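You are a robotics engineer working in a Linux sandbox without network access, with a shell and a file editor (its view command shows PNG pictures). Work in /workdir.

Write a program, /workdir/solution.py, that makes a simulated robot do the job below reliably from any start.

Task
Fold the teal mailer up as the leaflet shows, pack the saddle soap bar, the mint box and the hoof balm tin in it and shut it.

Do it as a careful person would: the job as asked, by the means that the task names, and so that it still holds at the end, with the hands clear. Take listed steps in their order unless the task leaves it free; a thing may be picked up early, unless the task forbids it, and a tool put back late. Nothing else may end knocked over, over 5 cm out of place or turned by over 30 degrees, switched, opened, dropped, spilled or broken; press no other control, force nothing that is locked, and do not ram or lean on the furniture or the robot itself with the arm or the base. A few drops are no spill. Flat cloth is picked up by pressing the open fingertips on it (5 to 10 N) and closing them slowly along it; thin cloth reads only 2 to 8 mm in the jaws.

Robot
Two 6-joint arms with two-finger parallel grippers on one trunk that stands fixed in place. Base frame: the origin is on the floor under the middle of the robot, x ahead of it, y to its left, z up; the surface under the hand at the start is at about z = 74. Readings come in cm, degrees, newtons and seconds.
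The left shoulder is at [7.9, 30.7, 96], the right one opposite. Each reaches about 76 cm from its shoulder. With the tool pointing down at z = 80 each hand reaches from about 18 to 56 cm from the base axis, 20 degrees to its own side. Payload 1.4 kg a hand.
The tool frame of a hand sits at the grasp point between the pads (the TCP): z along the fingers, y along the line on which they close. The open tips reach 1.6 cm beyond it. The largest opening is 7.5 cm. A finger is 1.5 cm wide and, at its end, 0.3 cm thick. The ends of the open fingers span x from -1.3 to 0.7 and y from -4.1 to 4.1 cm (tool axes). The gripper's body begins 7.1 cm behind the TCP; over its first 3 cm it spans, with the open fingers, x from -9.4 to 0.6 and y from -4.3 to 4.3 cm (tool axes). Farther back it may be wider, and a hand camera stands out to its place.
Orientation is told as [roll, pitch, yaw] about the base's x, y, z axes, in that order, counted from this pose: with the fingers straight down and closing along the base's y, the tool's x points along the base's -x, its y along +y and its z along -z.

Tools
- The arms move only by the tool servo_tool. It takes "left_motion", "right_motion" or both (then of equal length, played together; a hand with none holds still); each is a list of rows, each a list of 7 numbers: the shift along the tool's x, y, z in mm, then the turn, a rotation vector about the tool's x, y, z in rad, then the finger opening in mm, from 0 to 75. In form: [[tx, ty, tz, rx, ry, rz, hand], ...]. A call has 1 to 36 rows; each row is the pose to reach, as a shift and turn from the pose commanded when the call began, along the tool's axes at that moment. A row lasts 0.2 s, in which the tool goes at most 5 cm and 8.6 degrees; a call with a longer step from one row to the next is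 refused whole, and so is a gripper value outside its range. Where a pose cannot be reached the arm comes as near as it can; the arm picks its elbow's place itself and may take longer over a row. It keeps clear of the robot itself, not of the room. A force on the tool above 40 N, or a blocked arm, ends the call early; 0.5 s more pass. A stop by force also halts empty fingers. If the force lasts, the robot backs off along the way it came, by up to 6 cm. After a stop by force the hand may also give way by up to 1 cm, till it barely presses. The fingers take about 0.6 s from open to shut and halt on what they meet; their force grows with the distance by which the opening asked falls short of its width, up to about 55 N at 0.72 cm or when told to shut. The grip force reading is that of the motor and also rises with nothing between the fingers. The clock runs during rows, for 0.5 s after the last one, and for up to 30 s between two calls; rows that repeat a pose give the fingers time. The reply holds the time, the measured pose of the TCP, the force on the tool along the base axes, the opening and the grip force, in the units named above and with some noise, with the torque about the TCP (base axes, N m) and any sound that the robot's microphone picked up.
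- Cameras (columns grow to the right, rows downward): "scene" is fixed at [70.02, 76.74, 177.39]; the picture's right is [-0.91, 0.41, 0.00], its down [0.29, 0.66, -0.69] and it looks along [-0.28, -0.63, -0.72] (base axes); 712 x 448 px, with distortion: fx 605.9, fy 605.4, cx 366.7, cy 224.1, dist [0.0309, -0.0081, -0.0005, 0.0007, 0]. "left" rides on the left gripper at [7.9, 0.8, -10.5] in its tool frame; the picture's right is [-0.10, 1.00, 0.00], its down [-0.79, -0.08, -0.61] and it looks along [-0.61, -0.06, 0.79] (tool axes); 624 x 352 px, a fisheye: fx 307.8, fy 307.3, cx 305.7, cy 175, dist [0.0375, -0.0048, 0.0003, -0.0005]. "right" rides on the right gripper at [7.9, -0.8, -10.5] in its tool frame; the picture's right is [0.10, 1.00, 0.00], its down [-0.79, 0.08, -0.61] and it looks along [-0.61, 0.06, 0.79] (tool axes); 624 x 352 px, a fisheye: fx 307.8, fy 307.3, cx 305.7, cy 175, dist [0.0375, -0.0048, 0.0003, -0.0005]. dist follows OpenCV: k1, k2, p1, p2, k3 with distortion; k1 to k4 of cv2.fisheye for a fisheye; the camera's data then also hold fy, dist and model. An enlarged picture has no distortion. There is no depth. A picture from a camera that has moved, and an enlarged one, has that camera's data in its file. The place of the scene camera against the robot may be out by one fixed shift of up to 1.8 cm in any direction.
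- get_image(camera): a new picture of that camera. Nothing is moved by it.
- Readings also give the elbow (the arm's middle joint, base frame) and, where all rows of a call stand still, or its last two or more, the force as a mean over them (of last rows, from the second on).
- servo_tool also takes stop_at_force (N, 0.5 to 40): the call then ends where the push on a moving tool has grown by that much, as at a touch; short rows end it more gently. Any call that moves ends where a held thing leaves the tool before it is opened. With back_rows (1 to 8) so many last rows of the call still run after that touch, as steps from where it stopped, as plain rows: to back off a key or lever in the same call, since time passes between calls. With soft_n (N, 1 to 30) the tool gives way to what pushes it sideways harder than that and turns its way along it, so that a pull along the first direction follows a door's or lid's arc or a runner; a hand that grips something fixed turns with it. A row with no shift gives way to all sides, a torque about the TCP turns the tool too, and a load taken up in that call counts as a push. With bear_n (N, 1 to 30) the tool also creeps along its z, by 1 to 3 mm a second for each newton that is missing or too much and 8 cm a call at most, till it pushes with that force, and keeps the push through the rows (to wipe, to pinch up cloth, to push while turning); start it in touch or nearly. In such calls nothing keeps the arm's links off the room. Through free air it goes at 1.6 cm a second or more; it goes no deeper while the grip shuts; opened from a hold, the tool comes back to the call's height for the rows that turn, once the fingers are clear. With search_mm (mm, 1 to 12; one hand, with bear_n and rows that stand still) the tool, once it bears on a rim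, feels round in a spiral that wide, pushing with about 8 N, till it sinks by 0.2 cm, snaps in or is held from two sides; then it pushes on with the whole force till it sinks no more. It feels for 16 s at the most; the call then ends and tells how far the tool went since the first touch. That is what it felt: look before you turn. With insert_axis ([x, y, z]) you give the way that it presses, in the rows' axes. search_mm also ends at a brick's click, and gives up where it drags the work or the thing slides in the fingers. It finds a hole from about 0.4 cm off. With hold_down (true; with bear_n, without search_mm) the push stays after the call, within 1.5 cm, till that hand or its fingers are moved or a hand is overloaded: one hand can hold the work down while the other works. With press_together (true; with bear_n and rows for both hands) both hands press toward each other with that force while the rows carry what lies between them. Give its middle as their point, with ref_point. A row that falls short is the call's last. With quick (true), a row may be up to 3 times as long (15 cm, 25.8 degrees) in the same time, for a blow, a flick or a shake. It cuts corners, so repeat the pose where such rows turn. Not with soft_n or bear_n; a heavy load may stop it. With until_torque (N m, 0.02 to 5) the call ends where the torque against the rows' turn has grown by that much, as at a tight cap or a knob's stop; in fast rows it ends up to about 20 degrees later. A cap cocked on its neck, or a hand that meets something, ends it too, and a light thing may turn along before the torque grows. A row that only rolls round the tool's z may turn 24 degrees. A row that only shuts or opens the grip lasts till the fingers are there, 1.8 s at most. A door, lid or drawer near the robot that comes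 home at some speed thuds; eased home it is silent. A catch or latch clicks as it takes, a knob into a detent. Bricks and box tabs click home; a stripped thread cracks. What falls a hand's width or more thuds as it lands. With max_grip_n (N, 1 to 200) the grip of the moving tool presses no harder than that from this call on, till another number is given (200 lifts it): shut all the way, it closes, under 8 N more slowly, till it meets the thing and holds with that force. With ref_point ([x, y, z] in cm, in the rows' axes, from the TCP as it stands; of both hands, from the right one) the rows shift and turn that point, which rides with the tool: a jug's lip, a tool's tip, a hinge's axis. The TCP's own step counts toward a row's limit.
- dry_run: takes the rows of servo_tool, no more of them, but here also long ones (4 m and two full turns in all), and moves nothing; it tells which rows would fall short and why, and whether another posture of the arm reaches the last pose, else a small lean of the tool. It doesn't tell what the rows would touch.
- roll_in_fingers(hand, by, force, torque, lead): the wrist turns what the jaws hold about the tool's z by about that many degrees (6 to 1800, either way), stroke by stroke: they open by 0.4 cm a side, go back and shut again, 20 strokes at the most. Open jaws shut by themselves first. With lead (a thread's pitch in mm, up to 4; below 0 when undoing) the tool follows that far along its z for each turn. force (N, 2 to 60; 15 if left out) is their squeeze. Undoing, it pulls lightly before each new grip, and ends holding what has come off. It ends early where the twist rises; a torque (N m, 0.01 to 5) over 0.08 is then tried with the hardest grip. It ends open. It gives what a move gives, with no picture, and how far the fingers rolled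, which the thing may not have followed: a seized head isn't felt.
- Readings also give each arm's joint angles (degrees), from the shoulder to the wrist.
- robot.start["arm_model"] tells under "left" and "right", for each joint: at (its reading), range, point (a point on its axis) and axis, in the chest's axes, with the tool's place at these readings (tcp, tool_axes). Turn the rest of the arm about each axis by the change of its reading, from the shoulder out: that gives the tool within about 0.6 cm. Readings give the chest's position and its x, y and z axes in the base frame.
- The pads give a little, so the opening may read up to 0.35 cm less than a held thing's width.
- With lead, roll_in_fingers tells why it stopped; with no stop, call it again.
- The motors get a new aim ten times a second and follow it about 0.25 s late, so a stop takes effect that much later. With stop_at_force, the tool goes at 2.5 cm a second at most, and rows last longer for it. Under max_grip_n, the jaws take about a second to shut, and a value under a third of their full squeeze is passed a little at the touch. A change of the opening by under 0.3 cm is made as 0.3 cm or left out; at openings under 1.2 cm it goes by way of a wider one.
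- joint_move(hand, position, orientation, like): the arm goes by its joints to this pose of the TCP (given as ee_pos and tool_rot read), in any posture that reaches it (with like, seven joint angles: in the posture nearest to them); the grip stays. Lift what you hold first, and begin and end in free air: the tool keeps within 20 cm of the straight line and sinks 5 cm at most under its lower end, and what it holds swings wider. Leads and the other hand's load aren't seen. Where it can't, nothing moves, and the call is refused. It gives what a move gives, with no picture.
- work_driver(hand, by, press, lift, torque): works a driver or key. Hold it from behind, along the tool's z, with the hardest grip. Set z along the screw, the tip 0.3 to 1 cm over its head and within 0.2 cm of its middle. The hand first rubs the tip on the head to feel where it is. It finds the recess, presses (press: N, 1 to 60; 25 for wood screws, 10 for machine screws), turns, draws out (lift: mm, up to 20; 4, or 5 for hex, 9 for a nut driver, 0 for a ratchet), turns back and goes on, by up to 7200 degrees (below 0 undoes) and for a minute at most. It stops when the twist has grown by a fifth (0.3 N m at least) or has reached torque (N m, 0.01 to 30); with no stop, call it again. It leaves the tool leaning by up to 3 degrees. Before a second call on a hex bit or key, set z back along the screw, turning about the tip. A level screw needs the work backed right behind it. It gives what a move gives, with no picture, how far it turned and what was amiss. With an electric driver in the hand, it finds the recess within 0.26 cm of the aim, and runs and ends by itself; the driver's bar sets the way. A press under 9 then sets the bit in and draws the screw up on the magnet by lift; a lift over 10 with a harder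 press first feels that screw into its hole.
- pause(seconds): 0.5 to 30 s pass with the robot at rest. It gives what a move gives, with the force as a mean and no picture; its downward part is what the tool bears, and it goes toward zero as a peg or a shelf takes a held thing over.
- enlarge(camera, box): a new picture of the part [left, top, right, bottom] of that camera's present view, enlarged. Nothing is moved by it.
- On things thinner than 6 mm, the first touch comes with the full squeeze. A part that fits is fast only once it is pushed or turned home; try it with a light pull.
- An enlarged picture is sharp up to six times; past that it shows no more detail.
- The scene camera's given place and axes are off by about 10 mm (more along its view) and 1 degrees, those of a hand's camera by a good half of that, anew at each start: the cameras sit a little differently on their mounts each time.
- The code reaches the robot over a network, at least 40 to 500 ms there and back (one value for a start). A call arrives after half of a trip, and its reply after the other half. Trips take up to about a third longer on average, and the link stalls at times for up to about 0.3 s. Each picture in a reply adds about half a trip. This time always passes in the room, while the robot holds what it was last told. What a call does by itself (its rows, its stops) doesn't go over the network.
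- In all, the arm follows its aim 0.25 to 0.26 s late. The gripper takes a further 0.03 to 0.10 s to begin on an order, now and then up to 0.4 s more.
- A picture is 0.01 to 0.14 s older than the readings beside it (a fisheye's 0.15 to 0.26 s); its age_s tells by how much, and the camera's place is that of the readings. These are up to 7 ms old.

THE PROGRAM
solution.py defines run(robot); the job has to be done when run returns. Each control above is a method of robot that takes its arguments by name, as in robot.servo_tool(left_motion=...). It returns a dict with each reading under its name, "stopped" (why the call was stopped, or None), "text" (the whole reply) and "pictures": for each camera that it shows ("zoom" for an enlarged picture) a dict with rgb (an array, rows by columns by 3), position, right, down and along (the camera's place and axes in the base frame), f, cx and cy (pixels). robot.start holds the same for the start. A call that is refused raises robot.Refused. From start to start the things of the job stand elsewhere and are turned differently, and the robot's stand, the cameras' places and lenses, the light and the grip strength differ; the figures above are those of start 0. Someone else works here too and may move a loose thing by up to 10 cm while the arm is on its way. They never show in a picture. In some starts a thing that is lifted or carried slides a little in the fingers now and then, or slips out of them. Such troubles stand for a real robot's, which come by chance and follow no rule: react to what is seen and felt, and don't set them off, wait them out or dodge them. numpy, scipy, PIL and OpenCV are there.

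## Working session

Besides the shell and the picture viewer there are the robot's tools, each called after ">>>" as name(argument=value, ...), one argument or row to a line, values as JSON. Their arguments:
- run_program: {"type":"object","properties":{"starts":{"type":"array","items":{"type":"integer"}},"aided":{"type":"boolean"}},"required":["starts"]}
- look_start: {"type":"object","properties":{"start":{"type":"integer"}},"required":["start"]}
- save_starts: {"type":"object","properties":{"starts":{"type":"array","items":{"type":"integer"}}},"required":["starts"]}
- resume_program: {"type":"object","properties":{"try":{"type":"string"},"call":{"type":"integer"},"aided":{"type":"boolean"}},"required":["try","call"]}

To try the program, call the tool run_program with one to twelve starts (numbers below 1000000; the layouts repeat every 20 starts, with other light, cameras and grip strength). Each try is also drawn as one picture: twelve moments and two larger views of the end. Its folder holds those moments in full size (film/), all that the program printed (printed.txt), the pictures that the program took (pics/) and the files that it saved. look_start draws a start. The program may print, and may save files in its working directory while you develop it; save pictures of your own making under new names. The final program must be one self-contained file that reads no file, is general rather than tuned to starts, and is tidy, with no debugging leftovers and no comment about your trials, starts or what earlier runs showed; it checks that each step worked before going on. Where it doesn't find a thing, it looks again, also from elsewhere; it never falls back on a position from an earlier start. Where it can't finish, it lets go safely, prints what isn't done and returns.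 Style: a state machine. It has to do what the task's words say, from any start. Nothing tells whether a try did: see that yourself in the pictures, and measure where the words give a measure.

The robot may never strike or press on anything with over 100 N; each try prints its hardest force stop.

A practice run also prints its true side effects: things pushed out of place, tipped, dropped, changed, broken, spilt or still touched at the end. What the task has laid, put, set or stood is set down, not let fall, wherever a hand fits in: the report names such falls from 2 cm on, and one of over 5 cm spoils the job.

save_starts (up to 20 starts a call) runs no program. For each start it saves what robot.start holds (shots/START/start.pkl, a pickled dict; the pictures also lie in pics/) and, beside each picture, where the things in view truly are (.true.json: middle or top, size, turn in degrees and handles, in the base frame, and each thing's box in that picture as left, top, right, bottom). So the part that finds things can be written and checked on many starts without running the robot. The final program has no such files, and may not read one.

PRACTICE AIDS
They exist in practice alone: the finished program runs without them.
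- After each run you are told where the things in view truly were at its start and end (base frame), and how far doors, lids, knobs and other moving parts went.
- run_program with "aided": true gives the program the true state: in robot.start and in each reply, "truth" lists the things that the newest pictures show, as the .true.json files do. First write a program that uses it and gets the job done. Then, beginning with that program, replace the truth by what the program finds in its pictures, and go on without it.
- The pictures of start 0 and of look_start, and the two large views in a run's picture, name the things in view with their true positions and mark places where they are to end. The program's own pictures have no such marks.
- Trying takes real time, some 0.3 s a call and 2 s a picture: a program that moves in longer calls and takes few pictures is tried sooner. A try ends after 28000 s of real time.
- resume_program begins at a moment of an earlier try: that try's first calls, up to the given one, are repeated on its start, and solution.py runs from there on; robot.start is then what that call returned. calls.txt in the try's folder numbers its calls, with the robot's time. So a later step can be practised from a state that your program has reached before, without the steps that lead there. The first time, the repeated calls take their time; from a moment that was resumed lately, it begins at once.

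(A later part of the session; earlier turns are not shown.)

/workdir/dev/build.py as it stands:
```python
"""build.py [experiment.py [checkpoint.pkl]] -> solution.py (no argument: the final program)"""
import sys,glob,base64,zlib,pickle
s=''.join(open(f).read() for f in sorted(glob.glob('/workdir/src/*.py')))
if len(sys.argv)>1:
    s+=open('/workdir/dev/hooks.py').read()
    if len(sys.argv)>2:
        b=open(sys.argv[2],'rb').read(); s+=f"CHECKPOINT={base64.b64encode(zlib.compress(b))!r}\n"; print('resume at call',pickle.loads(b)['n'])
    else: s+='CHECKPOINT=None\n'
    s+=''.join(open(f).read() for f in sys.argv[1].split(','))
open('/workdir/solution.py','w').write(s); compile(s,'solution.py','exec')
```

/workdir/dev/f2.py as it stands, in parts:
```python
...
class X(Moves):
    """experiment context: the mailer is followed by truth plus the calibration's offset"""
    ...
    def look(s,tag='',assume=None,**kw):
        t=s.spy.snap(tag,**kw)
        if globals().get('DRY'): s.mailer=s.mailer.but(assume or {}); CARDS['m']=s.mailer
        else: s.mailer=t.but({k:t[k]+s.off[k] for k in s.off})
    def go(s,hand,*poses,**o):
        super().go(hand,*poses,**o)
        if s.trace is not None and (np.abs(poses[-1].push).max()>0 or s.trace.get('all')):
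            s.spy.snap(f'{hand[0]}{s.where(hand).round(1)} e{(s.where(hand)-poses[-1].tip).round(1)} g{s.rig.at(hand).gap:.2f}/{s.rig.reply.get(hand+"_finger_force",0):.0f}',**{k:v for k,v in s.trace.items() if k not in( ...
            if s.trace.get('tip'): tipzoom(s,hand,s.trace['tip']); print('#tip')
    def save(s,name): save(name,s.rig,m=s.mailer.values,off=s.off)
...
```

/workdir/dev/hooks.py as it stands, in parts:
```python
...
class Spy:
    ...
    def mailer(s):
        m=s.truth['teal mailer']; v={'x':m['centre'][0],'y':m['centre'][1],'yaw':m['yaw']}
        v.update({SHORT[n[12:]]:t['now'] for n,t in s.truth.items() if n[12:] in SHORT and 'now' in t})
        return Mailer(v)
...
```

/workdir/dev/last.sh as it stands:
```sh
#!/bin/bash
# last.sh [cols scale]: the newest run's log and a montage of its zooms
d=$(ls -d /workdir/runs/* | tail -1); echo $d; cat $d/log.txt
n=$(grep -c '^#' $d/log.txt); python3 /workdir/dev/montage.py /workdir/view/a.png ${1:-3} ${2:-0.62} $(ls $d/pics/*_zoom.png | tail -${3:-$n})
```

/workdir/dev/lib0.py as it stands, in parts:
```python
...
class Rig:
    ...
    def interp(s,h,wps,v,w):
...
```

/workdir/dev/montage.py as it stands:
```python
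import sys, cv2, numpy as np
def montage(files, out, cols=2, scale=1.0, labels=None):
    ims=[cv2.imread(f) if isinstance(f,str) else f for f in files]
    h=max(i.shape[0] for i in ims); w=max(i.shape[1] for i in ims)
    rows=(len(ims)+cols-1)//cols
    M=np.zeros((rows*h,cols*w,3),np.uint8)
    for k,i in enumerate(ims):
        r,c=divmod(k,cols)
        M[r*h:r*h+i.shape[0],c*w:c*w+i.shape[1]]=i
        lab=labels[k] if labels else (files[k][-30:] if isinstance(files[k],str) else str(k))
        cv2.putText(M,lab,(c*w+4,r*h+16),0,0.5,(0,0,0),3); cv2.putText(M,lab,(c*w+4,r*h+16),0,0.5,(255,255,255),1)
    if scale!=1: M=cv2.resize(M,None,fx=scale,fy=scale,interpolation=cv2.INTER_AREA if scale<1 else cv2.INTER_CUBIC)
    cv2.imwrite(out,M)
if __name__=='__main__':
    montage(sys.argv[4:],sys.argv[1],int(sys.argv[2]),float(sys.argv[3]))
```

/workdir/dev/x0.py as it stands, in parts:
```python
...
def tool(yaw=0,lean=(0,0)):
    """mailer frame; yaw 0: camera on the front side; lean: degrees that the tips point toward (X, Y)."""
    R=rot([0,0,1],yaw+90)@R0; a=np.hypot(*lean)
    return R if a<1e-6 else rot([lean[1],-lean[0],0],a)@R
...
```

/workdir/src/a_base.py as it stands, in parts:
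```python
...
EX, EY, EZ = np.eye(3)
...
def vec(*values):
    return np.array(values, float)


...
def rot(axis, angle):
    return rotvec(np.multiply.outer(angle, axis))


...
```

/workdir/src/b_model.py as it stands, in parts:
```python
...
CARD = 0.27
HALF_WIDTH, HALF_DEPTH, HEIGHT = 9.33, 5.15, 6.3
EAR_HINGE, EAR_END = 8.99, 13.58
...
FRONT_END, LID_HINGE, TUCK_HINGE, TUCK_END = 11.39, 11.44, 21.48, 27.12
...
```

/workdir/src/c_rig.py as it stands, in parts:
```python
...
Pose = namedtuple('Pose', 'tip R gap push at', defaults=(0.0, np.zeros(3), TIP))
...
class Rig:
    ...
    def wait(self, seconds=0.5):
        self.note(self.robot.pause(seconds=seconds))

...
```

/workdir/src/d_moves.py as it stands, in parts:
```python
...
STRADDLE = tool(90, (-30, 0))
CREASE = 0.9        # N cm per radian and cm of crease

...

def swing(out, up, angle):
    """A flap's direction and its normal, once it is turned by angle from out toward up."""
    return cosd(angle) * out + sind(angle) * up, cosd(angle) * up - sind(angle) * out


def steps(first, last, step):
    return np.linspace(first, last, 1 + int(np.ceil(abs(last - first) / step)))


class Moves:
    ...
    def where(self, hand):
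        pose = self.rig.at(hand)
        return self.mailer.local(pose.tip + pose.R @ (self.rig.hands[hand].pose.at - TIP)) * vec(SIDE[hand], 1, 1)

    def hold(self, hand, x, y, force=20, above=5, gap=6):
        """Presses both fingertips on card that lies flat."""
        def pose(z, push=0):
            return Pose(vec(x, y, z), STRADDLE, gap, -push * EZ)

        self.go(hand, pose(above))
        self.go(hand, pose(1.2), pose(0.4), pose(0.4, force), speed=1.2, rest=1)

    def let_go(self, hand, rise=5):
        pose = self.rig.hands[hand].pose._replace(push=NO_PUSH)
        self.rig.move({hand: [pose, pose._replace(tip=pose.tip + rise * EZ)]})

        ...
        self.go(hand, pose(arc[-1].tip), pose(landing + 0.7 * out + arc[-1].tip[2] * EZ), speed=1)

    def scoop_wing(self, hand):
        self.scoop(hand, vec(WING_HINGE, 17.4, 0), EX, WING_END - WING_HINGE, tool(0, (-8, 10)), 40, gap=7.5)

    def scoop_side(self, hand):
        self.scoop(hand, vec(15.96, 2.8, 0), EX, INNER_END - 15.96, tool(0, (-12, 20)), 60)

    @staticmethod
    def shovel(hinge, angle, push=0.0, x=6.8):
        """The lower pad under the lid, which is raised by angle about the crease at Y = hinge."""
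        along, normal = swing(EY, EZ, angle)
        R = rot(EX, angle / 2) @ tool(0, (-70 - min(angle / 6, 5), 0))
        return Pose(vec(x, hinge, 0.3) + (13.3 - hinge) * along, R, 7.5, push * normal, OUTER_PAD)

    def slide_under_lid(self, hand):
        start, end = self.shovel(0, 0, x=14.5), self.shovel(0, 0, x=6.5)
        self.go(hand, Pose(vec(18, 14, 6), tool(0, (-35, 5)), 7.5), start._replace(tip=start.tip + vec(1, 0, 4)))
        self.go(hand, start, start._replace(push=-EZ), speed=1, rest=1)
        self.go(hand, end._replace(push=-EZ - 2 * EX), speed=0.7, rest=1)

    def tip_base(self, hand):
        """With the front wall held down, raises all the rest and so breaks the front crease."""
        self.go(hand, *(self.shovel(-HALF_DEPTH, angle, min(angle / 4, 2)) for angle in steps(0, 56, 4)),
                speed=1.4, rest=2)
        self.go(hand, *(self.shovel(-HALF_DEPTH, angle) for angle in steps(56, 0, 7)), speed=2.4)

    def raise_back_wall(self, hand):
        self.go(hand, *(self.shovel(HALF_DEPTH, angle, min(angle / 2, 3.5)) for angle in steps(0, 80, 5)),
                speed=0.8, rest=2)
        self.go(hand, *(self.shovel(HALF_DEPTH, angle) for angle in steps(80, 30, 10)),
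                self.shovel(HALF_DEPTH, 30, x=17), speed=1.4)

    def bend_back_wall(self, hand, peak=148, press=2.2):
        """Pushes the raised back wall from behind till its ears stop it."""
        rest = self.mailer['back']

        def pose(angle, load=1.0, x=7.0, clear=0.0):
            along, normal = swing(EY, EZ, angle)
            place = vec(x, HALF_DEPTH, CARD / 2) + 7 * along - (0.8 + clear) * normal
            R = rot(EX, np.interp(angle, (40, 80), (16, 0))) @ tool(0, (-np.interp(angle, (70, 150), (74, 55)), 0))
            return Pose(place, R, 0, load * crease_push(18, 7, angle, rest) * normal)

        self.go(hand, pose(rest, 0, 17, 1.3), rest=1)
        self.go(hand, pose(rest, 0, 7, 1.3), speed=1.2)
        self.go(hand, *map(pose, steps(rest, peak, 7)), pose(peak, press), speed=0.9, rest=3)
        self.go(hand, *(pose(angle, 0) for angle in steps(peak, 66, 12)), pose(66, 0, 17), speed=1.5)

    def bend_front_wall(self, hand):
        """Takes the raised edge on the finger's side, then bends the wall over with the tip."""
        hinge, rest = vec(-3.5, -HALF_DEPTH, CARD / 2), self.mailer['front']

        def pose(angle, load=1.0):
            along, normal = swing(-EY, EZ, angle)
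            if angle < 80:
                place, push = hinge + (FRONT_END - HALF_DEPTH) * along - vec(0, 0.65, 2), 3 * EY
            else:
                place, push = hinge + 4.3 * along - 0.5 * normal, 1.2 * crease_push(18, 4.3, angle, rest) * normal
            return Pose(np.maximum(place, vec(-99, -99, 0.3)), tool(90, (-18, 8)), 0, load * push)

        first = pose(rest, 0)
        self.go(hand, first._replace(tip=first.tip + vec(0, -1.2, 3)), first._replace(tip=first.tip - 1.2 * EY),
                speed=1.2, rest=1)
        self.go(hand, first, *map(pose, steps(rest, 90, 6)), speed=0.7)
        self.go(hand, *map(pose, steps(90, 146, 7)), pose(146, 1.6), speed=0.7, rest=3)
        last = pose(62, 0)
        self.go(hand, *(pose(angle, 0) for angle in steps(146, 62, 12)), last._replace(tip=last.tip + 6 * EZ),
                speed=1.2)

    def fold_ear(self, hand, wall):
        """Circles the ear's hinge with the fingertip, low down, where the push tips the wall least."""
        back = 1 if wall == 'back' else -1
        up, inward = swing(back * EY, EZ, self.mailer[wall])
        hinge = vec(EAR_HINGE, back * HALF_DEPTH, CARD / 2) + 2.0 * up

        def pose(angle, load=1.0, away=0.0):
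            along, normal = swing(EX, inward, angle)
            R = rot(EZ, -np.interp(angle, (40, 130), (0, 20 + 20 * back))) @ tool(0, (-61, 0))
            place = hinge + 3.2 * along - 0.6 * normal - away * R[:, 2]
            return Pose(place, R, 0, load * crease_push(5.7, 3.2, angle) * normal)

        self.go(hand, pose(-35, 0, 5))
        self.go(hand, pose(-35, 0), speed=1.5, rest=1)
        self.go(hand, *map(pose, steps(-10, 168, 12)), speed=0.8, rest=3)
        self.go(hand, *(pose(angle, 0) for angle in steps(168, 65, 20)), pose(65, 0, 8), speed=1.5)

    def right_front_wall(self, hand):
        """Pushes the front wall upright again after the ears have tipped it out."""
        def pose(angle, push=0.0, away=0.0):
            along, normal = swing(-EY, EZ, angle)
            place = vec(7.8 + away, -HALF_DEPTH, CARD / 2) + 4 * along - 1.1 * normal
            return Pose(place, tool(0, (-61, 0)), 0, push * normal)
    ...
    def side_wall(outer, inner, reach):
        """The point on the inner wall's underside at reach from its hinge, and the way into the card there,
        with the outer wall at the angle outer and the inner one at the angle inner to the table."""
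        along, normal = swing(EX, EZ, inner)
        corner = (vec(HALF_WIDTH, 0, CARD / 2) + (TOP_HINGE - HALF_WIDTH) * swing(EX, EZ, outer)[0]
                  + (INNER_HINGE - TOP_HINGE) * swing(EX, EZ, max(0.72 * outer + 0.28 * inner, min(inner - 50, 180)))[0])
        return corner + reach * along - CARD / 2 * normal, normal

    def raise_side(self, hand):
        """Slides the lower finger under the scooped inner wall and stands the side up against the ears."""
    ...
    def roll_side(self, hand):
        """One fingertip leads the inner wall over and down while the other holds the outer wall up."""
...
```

```bash
cd /workdir; dev/last.sh 5 0.42
```

```text
/workdir/runs/039_start7
#75 t151  M(37.6,0.0,-89) tilt0 front=18 back=38 lid~-6 tuck~-2 lbe=1 lo=1 rw=15 ? lid,tuck
#82 t170 r[7.1 0.8 3.9] e[ 0.1 -0.2 -0.3] g0.00/39 M(36.5,-0.1,-92) tilt0 front~18 back=135 tuck~-2 rw=15 ? front,tuck
#84 t173 r[7.4 0.6 3.3] e[ 0.4  0.1 -0.3] g0.00/39 M(36.5,-0.1,-92) tilt0 front~18 back=139 tuck~-2 lbe=-6 rbe=-6 rw=15 ? front,tuck
#86 t176 r[7.7 0.6 2.5] e[ 0.7  0.4 -0.7] g0.00/39 M(36.5,-0.1,-92) tilt0 front~18 back=143 tuck~-2 lbe=-14 rbe=-14 rw=15 ? front,tuck
#88 t178 r[7.9 0.  2. ] e[ 0.9  0.1 -0.7] g0.00/39 M(36.5,-0.1,-92) tilt0 front~18 back=149 tuck~-2 lbe=-27 rbe=-27 rw=15 ? front,tuck
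#90 t181 r[ 8.  -0.4  1.2] e[ 1.  -0.2 -1.2] g0.00/38 M(36.4,-0.1,-92) tilt0 front~18 back=155 tuck~-2 lbe=-49 rbe=-49 rw=15 ? front,lid,tuck
#92 t189 back M(36.4,-0.1,-92) tilt0 front~18 back~155 tuck~-2 lbe=-32 rbe=-31 rw=15 ? front,back,lid,tuck
#94 t195  M(36.5,-0.1,-92) tilt0 front=18 back~155 tuck~-2 lbe=-32 rbe~-31 rw=15 ? back,tuck
saved back call 94
#97 t204 r[-3.2 -3.8  3. ] e[ 0.3 -2.2 -0.4] g0.00/38 M(37.6,-0.2,-89) tilt0 front=104 back=93 tuck~-2 lbe=-32 rbe~-31 rw~15 ? tuck
#99 t207 r[-2.7 -3.3  1.6] e[ 0.8 -2.  -1.4] g0.00/39 M(38.6,-0.2,-87) tilt0 front=102 back=93 tuck~-2 lbe=-32 rbe~-31 rw~15 ? tuck
#101 t210 r[-2.1 -2.8  0.3] e[ 1.4 -1.7 -2.4] g0.00/39 M(39.3,-0.1,-85) tilt0 front=103 back=92 tuck~-2 lbe=-32 rbe~-31 rw~15 ? tuck
#103 t212 r[-2.  -2.7  0.1] e[ 1.5 -1.8 -2.2] g0.00/39 M(39.4,-0.1,-85) tilt0 front=103 back=92 tuck~-2 lbe=-32 rbe~-31 rw~15 ? tuck
#105 t215 r[-1.9 -2.8 -0. ] e[ 1.6 -2.  -2.1] g0.00/39 M(39.4,-0.1,-85) tilt0 front=103 back=92 tuck~-2 lbe=-32 rbe~-31 rw~15 ? tuck
#108 t227  M(39.4,-0.1,-85) tilt0 front=60 back=92 tuck~-2 lbe=-32 lo=-1 rbe~-31 rw=15 ? lid,tuck
saved walls call 108
```

View /workdir/view/a.png

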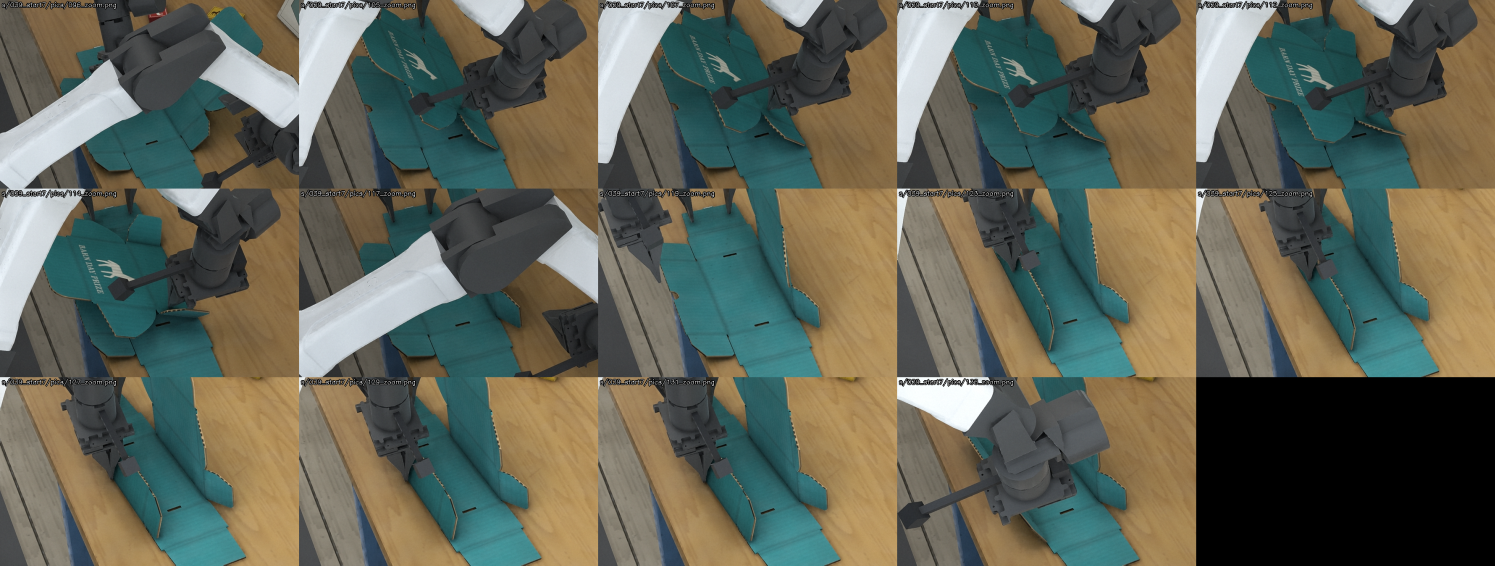

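```bash
cd /workdir
cat > dev/g16.py <<'EOF'
@logged
def run(robot):
    x=X(robot); tr=dict(at=(2,0,3),half=14); hand='right'
    def pose(angle, f=5.0):
        hinge = vec(-3.5, -HALF_DEPTH, CARD / 2)
        along, normal = swing(-EY, EZ, angle)
        if angle < 80: place, push = hinge + (FRONT_END - HALF_DEPTH) * along - vec(0, 0.65, 2), .6*f * EY
        else: place, push = hinge + 4.8 * along - np.interp(angle,(100,150),(.5,.25)) * normal, f * normal
        return Pose(np.maximum(place, vec(-99, -99, 0.3)), tool(90, (-18, 8)), 0, push)
    rest=x.mailer['front']; first = pose(rest, 0)
    x.go(hand, first._replace(tip=first.tip + vec(0, -1.2, 3)), first._replace(tip=first.tip - 1.2 * EY), speed=1.2, rest=1)
    x.go(hand, first, *map(pose, steps(rest, 90, 6)), speed=0.7); x.look('90',**tr)
    for a,f,t in ((143,8,.5),(143,8,10),(143,8,30),(148,16,10),(153,24,10)):
        x.go(hand,*map(pose,steps(90,140,7)),pose(a,f),speed=.8,rest=1); x.rig.wait(t); x.look(f'f{f} t{t} {x.where(hand)}',**tr)
        x.go(hand, *(pose(angle, 0) for angle in steps(a, 80, 12)),pose(80,0)._replace(tip=pose(80,0).tip-1.5*EY),speed=1.5,rest=2); x.look('',**tr)
    last = pose(66, 0); x.go(hand,last._replace(tip=last.tip + vec(0,-1,7)), speed=1.2)
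    x.go('right',Pose(vec(20,-8,14),tool(0,(-35,10)),0),rest=3); x.look('',**tr); x.rig.wait(30); x.look('',**tr); x.save('walls')
EOF
python3 dev/build.py dev/f2.py,dev/g16.py runs/039_start7/ck_back.pkl; python3 dev/dry.py
```

```text
resume at call 94
time 143
okrun:887 platform 0.0@8/12 rbody
run:888 platform 1.2@0/17 rbody
```

>>> resume_program(
  try="039_start7",
  call=94,
  aided=true,
)

```text
start 7: the program ran to its end; ended at 350 s after 33 calls; force stops 0; side effects: prize box left inner is still touched; picture: runs/040_start7/film.png
truly, at the start (base frame, cm): teal mailer middle [38.3, -1.0, 74.1], turned -90.0 degrees; saddle soap bar middle [64.7, 21.2, 74.9], turned -48.0 degrees; teal mailer inside top [38.7, -1.0, 74.3], turned -90.0 degrees; mint box middle [52.5, 30.1, 74.8], turned 78.0 degrees; hoof balm tin middle [36.5, -51.7, 74.9], turned 162.0 degrees; teal mailer right front ear middle [30.0, -12.2, 74.1], turned to -0.0 degrees (shut 90.0, open 0.0); teal mailer right outer wall middle [38.2, -13.5, 74.1], turned to -0.0 degrees (shut 90.0, open 0.0); teal mailer right wall top middle [38.2, -17.0, 74.1], turned to -0.0 degrees (shut 90.0, open 0.0); teal mailer left front ear middle [30.2, 10.3, 74.1], turned to -0.0 degrees (shut 90.0, open 0.0); teal mailer front wall middle [30.0, -1.0, 74.1], turned to 0.0 degrees (shut 90.0, open 0.0); teal mailer right inner wall middle [38.2, -20.4, 74.1], turned to -0.0 degrees (shut 90.0, open 0.0); teal mailer left outer wall middle [38.3, 11.5, 74.1], turned to -0.0 degrees (shut 90.0, open 0.0); teal mailer left wall top middle [38.3, 15.0, 74.1], turned to -0.0 degrees (shut 90.0, open 0.0); teal mailer left inner wall middle [38.4, 18.4, 74.1], turned to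 -0.0 degrees (shut 90.0, open 0.0); teal mailer right back ear middle [46.4, -12.3, 74.1], turned to 0.0 degrees (shut 90.0, open 0.0); teal mailer left back ear middle [46.5, 10.2, 74.1], turned to 0.0 degrees (shut 90.0, open 0.0)
truly, at the end (base frame, cm): teal mailer middle [38.1, -0.2, 74.2], turned -88.0 degrees; saddle soap bar middle [64.7, 21.2, 74.9], turned -48.0 degrees; teal mailer inside top [38.5, -0.2, 74.3], turned -88.0 degrees; mint box middle [52.5, 30.1, 74.8], turned 78.0 degrees; hoof balm tin middle [36.5, -51.7, 74.9], turned 162.0 degrees; teal mailer left inner wall middle [37.5, 19.2, 74.1], turned to 0.2 degrees (shut 90.0, open 0.0); teal mailer left wall top middle [37.6, 15.8, 74.1], turned to -0.0 degrees (shut 90.0, open 0.0); teal mailer left outer wall middle [37.7, 12.3, 74.2], turned to -0.3 degrees (shut 90.0, open 0.0); teal mailer left back ear middle [44.2, 10.9, 77.1], turned to -32.3 degrees (shut 90.0, open 0.0); teal mailer left front ear middle [30.7, 10.3, 76.9], turned to -39.2 degrees (shut 90.0, open 0.0); teal mailer left lid wing middle [43.2, 10.5, 85.5], turned to -0.0 degrees (shut 90.0, open 0.0); teal mailer right front ear middle [31.3, -11.2, 76.9], turned to -39.0 degrees (shut 90.0, open 0.0); teal mailer right lid wing middle [43.2, -10.5, 85.4], turned to 15.3 degrees (shut 90.0, open 0.0); teal mailer right inner wall middle [38.7, -19.6, 74.2], turned to 0.0 degrees (shut 90.0, open 0.0); teal mailer right wall top middle [38.6, -16.2, 74.2], turned to -0.0 degrees (shut 90.0, open 0.0); teal mailer right outer wall middle [38.5, -12.7, 74.2], turned to 0.1 degrees (shut 90.0, open 0.0)
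truly, parts that move: teal mailer right front ear turns from 90 (shut) to 0 (open) degrees: -0 at the start, -73 to -0 on the way, -39 at the end; teal mailer right outer wall turns from 90 (shut) to 0 (open) degrees: -0 at the start, -0 to 0.1 on the way, 0.1 at the end; teal mailer right wall top turns from 90 (shut) to 0 (open) degrees: -0 at the start, -0.1 to -0 on the way, -0 at the end; teal mailer left front ear turns from 90 (shut) to 0 (open) degrees: -0 at the start, -73 to 0.1 on the way, -39.2 at the end; teal mailer front wall turns from 90 (shut) to 0 (open) degrees: 0 at the start, 0 to 161.1 on the way, 79.9 at the end; teal mailer right inner wall turns from 90 (shut) to 0 (open) degrees: -0 at the start, -0.1 to -0 on the way, 0 at the end; teal mailer left outer wall turns from 90 (shut) to 0 (open) degrees: -0 at the start, -5.4 to 0.8 on the way, -0.3 at the end; teal mailer left wall top turns from 90 (shut) to 0 (open) degrees: -0 at the start, -0.3 to 2.1 on the way, -0 at the end
```

```bash
cd /workdir; dev/last.sh 5 0.42
```

```text
/workdir/runs/040_start7
#97 t203 90 M(37.5,-0.1,-90) tilt2 front=88 back=93 tuck=-1 lbe=-32 lo=1 lt=1 li=1 rbe~-31 rw~15 ? 
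#100 t208 f8 t0.5 [-3.2  -1.69  3.18] M(38.0,-0.2,-88) tilt0 front=140 back=93 tuck~-1 lfe=-8 lbe=-32 rfe=-8 rbe~-31 rw~15 ? tuck
#102 t212  M(38.0,-0.2,-88) tilt0 front=79 back=93 tuck=-1 lfe=-1 lbe=-32 rfe=-1 rbe~-31 rw~15 ? 
#105 t227 f8 t10 [-3.78 -0.46  3.76] M(38.0,-0.2,-88) tilt0 front=146 back=93 tuck=-1 lfe=-22 lbe=-32 rfe=-22 rbe~-31 rw~15 ? 
#107 t231  M(38.0,-0.2,-88) tilt0 front=87 back=93 tuck=-1 lfe=-9 lbe=-32 rfe=-9 rbe~-31 rw~15 ? 
#110 t265 f8 t30 [-3.78 -0.14  3.68] M(38.1,-0.2,-88) tilt0 front=148 back=93 tuck=-1 lfe=-28 lbe=-32 rfe=-28 rbe~-31 rw~15 ? 
#112 t269  M(38.1,-0.2,-88) tilt0 front=89 back=93 tuck=-1 lfe=-13 lbe=-32 rfe=-13 rbe~-31 rw~15 ? 
#115 t285 f16 t10 [-3.93  0.48  2.41] M(38.1,-0.2,-88) tilt0 front=161 back=92 tuck~-1 lfe=-73 lbe=-32 rfe=-73 rbe=-31 rw~15 ? tuck
#117 t289  M(38.1,-0.2,-88) tilt0 front=96 back=92 tuck~-1 lfe=-41 lbe=-32 rfe=-41 rbe~-31 rw~15 ? tuck
#120 t305 f24 t10 [-1.66  0.4   0.39] M(38.1,-0.2,-88) tilt0 front=96 back=89 tuck~-1 lfe=-41 lbe=-32 rfe=-41 rbe=-31 rw~15 ? tuck
#122 t310  M(38.1,-0.2,-88) tilt0 front=68 back=88 tuck~-1 lfe=-41 lbe=-32 lo=-5 lt=2 li=3 rfe=-40 rbe~-31 rw~15 ? tuck
#125 t318  M(38.1,-0.2,-88) tilt0 front~68 back~88 tuck~-1 lfe=-39 lbe=-32 rfe=-39 rbe~-31 rw=15 ? front,back,lid,tuck
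#127 t349  M(38.1,-0.2,-88) tilt0 front~68 back~88 tuck~-1 lfe=-39 lbe=-32 rfe=-39 rbe~-31 rw=15 ? front,back,lid,tuck
saved walls call 127
```

```bash
cd /workdir
python3 - <<'EOF'
s=open('src/d_moves.py').read()
a=s.index("    def bend_back_wall("); b=s.index("    @staticmethod\n    def side_wall(")
s=s[:a]+'''    @staticmethod
    def behind_back_wall(angle, push=0.0, x=7.0, clear=0.0):
        along, normal = swing(EY, EZ, angle)
        reach, skin = np.interp(angle, (100, 140), (7, 5.8)), np.interp(angle, (100, 150), (0.8, 0.25))
        R = rot(EX, np.interp(angle, (40, 80), (16, 0))) @ tool(0, (-np.interp(angle, (70, 110, 150), (74, 60, 30)), 0))
        return Pose(vec(x, HALF_DEPTH, CARD / 2) + reach * along - (skin + clear) * normal, R, 0, push * normal)

    def bend_back_wall(self, hand, press=20):
        """Pushes the raised back wall over from behind and presses it down till the crease has set."""
        rest, pose = self.mailer['back'], self.behind_back_wall
        self.go(hand, pose(rest, 0, 17, 1.3), rest=1)
        self.go(hand, pose(rest, 0, 7, 1.3), speed=1.2)
        self.go(hand, *(pose(angle, 3.2) for angle in steps(rest, 140, 7)), pose(149, press), speed=0.9)
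        self.rig.wait(SET_TIME)
        self.go(hand, *map(pose, steps(145, 75, 12)), pose(75, 0, 17), speed=1.5)

    def right_back_wall(self, hand):
        """Pushes the back wall upright again after the ears have tipped it out."""
        start, pose = self.mailer['back'] - 8, self.behind_back_wall
        self.go(hand, pose(start, 0, 17, 1), pose(start, 0, 7, 1))
        self.go(hand, pose(85, 0.5), pose(97, 1.2), speed=0.8, rest=2)
        self.go(hand, pose(75), pose(75, 0, 17), speed=1.5)

    def bend_front_wall(self, hand, press=12):
        """Takes the raised edge on the finger's side, then bends the wall over with the tip till it has set."""
        hinge, rest = vec(-3.5, -HALF_DEPTH, CARD / 2), min(self.mailer['front'], 70)

        def pose(angle, push=5.2):
            along, normal = swing(-EY, EZ, angle)
            if angle < 80:
                place, push = hinge + (FRONT_END - HALF_DEPTH) * along - vec(0, 0.65, 2), 0.6 * push * EY
            else:
                place = hinge + 4.6 * along - np.interp(angle, (100, 150), (0.5, 0.25)) * normal
                push = push * swing(-EY, EZ, angle - 10)[1]
            return Pose(np.maximum(place, vec(-99, -99, 0.3)), tool(90, (-18, 8)), 0, push)

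        first, last = pose(rest, 0), pose(72, 0)
        self.go(hand, first._replace(tip=first.tip + vec(0, -1.2, 3)), first._replace(tip=first.tip - 1.2 * EY),
                speed=1.2, rest=1)
        self.go(hand, first, *map(pose, steps(rest, 140, 6)), speed=0.7, rest=2)
        self.go(hand, pose(149, press), speed=0.7)
        self.rig.wait(SET_TIME)
        self.go(hand, *(pose(angle, 0) for angle in steps(146, 72, 12)), last._replace(tip=last.tip + 6 * EZ),
                speed=1.2)

    def right_front_wall(self, hand):
        """Pushes the front wall upright again after the ears have tipped it out."""
        def pose(angle, push=0.0, away=0.0):
            along, normal = swing(-EY, EZ, angle)
            place = vec(7.8 + away, -HALF_DEPTH, CARD / 2) + 4 * along - 1.1 * normal
            return Pose(place, tool(0, (-61, 0)), 0, push * normal)

        start = self.mailer['front'] - 15
        self.go(hand, pose(start, 0, 6), pose(start))
        self.go(hand, pose(80, 0.5), pose(100, 2), speed=0.8, rest=2)
        self.go(hand, pose(70), pose(70, 0, 9), speed=1.5)

    def fold_ear(self, hand, wall):
        """Circles the ear's hinge with the fingertip, low down, where the push tips the wall least."""
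        back = 1 if wall == 'back' else -1
        up, inward = swing(back * EY, EZ, self.mailer[wall])
        hinge = vec(EAR_HINGE, back * HALF_DEPTH, CARD / 2) + 2.0 * up
        rest = min(self.mailer[f'{hand} {wall} ear'], 40)

        def pose(angle, push=0.0, away=0.0):
            along, normal = swing(EX, inward, angle)
            R = rot(EZ, -np.interp(angle, (40, 130), (0, 20 + 20 * back))) @ tool(0, (-61, 0))
            return Pose(hinge + 3.2 * along - 0.6 * normal - away * R[:, 2], R, 0, push * normal)

        self.go(hand, pose(rest - 35, 0, 5))
        self.go(hand, pose(rest - 35), speed=1.5, rest=1)
        self.go(hand, *(pose(angle, 1.6) for angle in steps(rest - 10, 160 + 8 * back, 12)), speed=0.8)
        self.rig.wait(SET_TIME / 2)
        self.go(hand, *map(pose, steps(150, 65, 20)), pose(65, 0, 8), speed=1.5)

'''+s[b:]
a=s.index("CREASE = 0.9"); b=s.index("def swing(")
s=s[:a]+"SET_TIME = 7        # s for which a crease is held bent, so that it springs back less\n\n\n"+s[b:]
open('src/d_moves.py','w').write(s)
EOF
cat > dev/g17.py <<'EOF'
@logged
def run(robot):
    x=X(robot); x.look('',{'back':38,'front':18}); x.let_go('left',5); x.hold('left',16.5,0); tr=dict(at=(2,0,3),half=14)
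    x.bend_back_wall('right'); x.look('back',{'back':88},**tr)
    x.go('right',Pose(vec(17,-4,12),tool(45,(-25,5)),0),Pose(vec(4,-12,9),tool(90,(0,8)),0)); x.look('',**tr)
    x.bend_front_wall('right'); x.go('right',Pose(vec(20,-7,12),tool(0,(-40,0)),0)); x.look('front',{'front':88},**tr); x.save('walls')
    x.let_go('left',10); x.hold('left',3,0,20,above=9); x.look('held',**tr)
    x.fold_ear('right','front'); x.look('',{'right front ear':90,'front':72},**tr)
    x.fold_ear('right','back'); x.look('',{'right back ear':90,'back':72},**tr)
    x.right_back_wall('right'); x.look('',{'back':88},**tr); x.right_front_wall('right');  x.look('',{'front':88},**tr); x.save('upright'); tr=dict(at=(9,0,4),half=14)
    x.go('right',Pose(vec(22,0,8),tool(0,(-30,20)),4)); x.scoop_side('right'); x.look('',{'right inner':12},**tr)
    if x.mailer['right inner']<5: return
    x.raise_side('right'); x.look('',{'right outer':47,'right top':15,'right inner':15},**tr); x.save('raised'); x.trace=dict(at=(7,0,4),half=9)
    x.roll_side('right'); x.look('',{'right outer':90,'right top':90,'right inner':90},**tr); x.save('rolled')
EOF
python3 dev/build.py dev/f2.py,dev/g17.py runs/032_start7/ck_up.pkl; python3 dev/dry.py
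```

```text
resume at call 74
time 174
okbend_front_wall:717 platform 0.9@10/12 rbody
```

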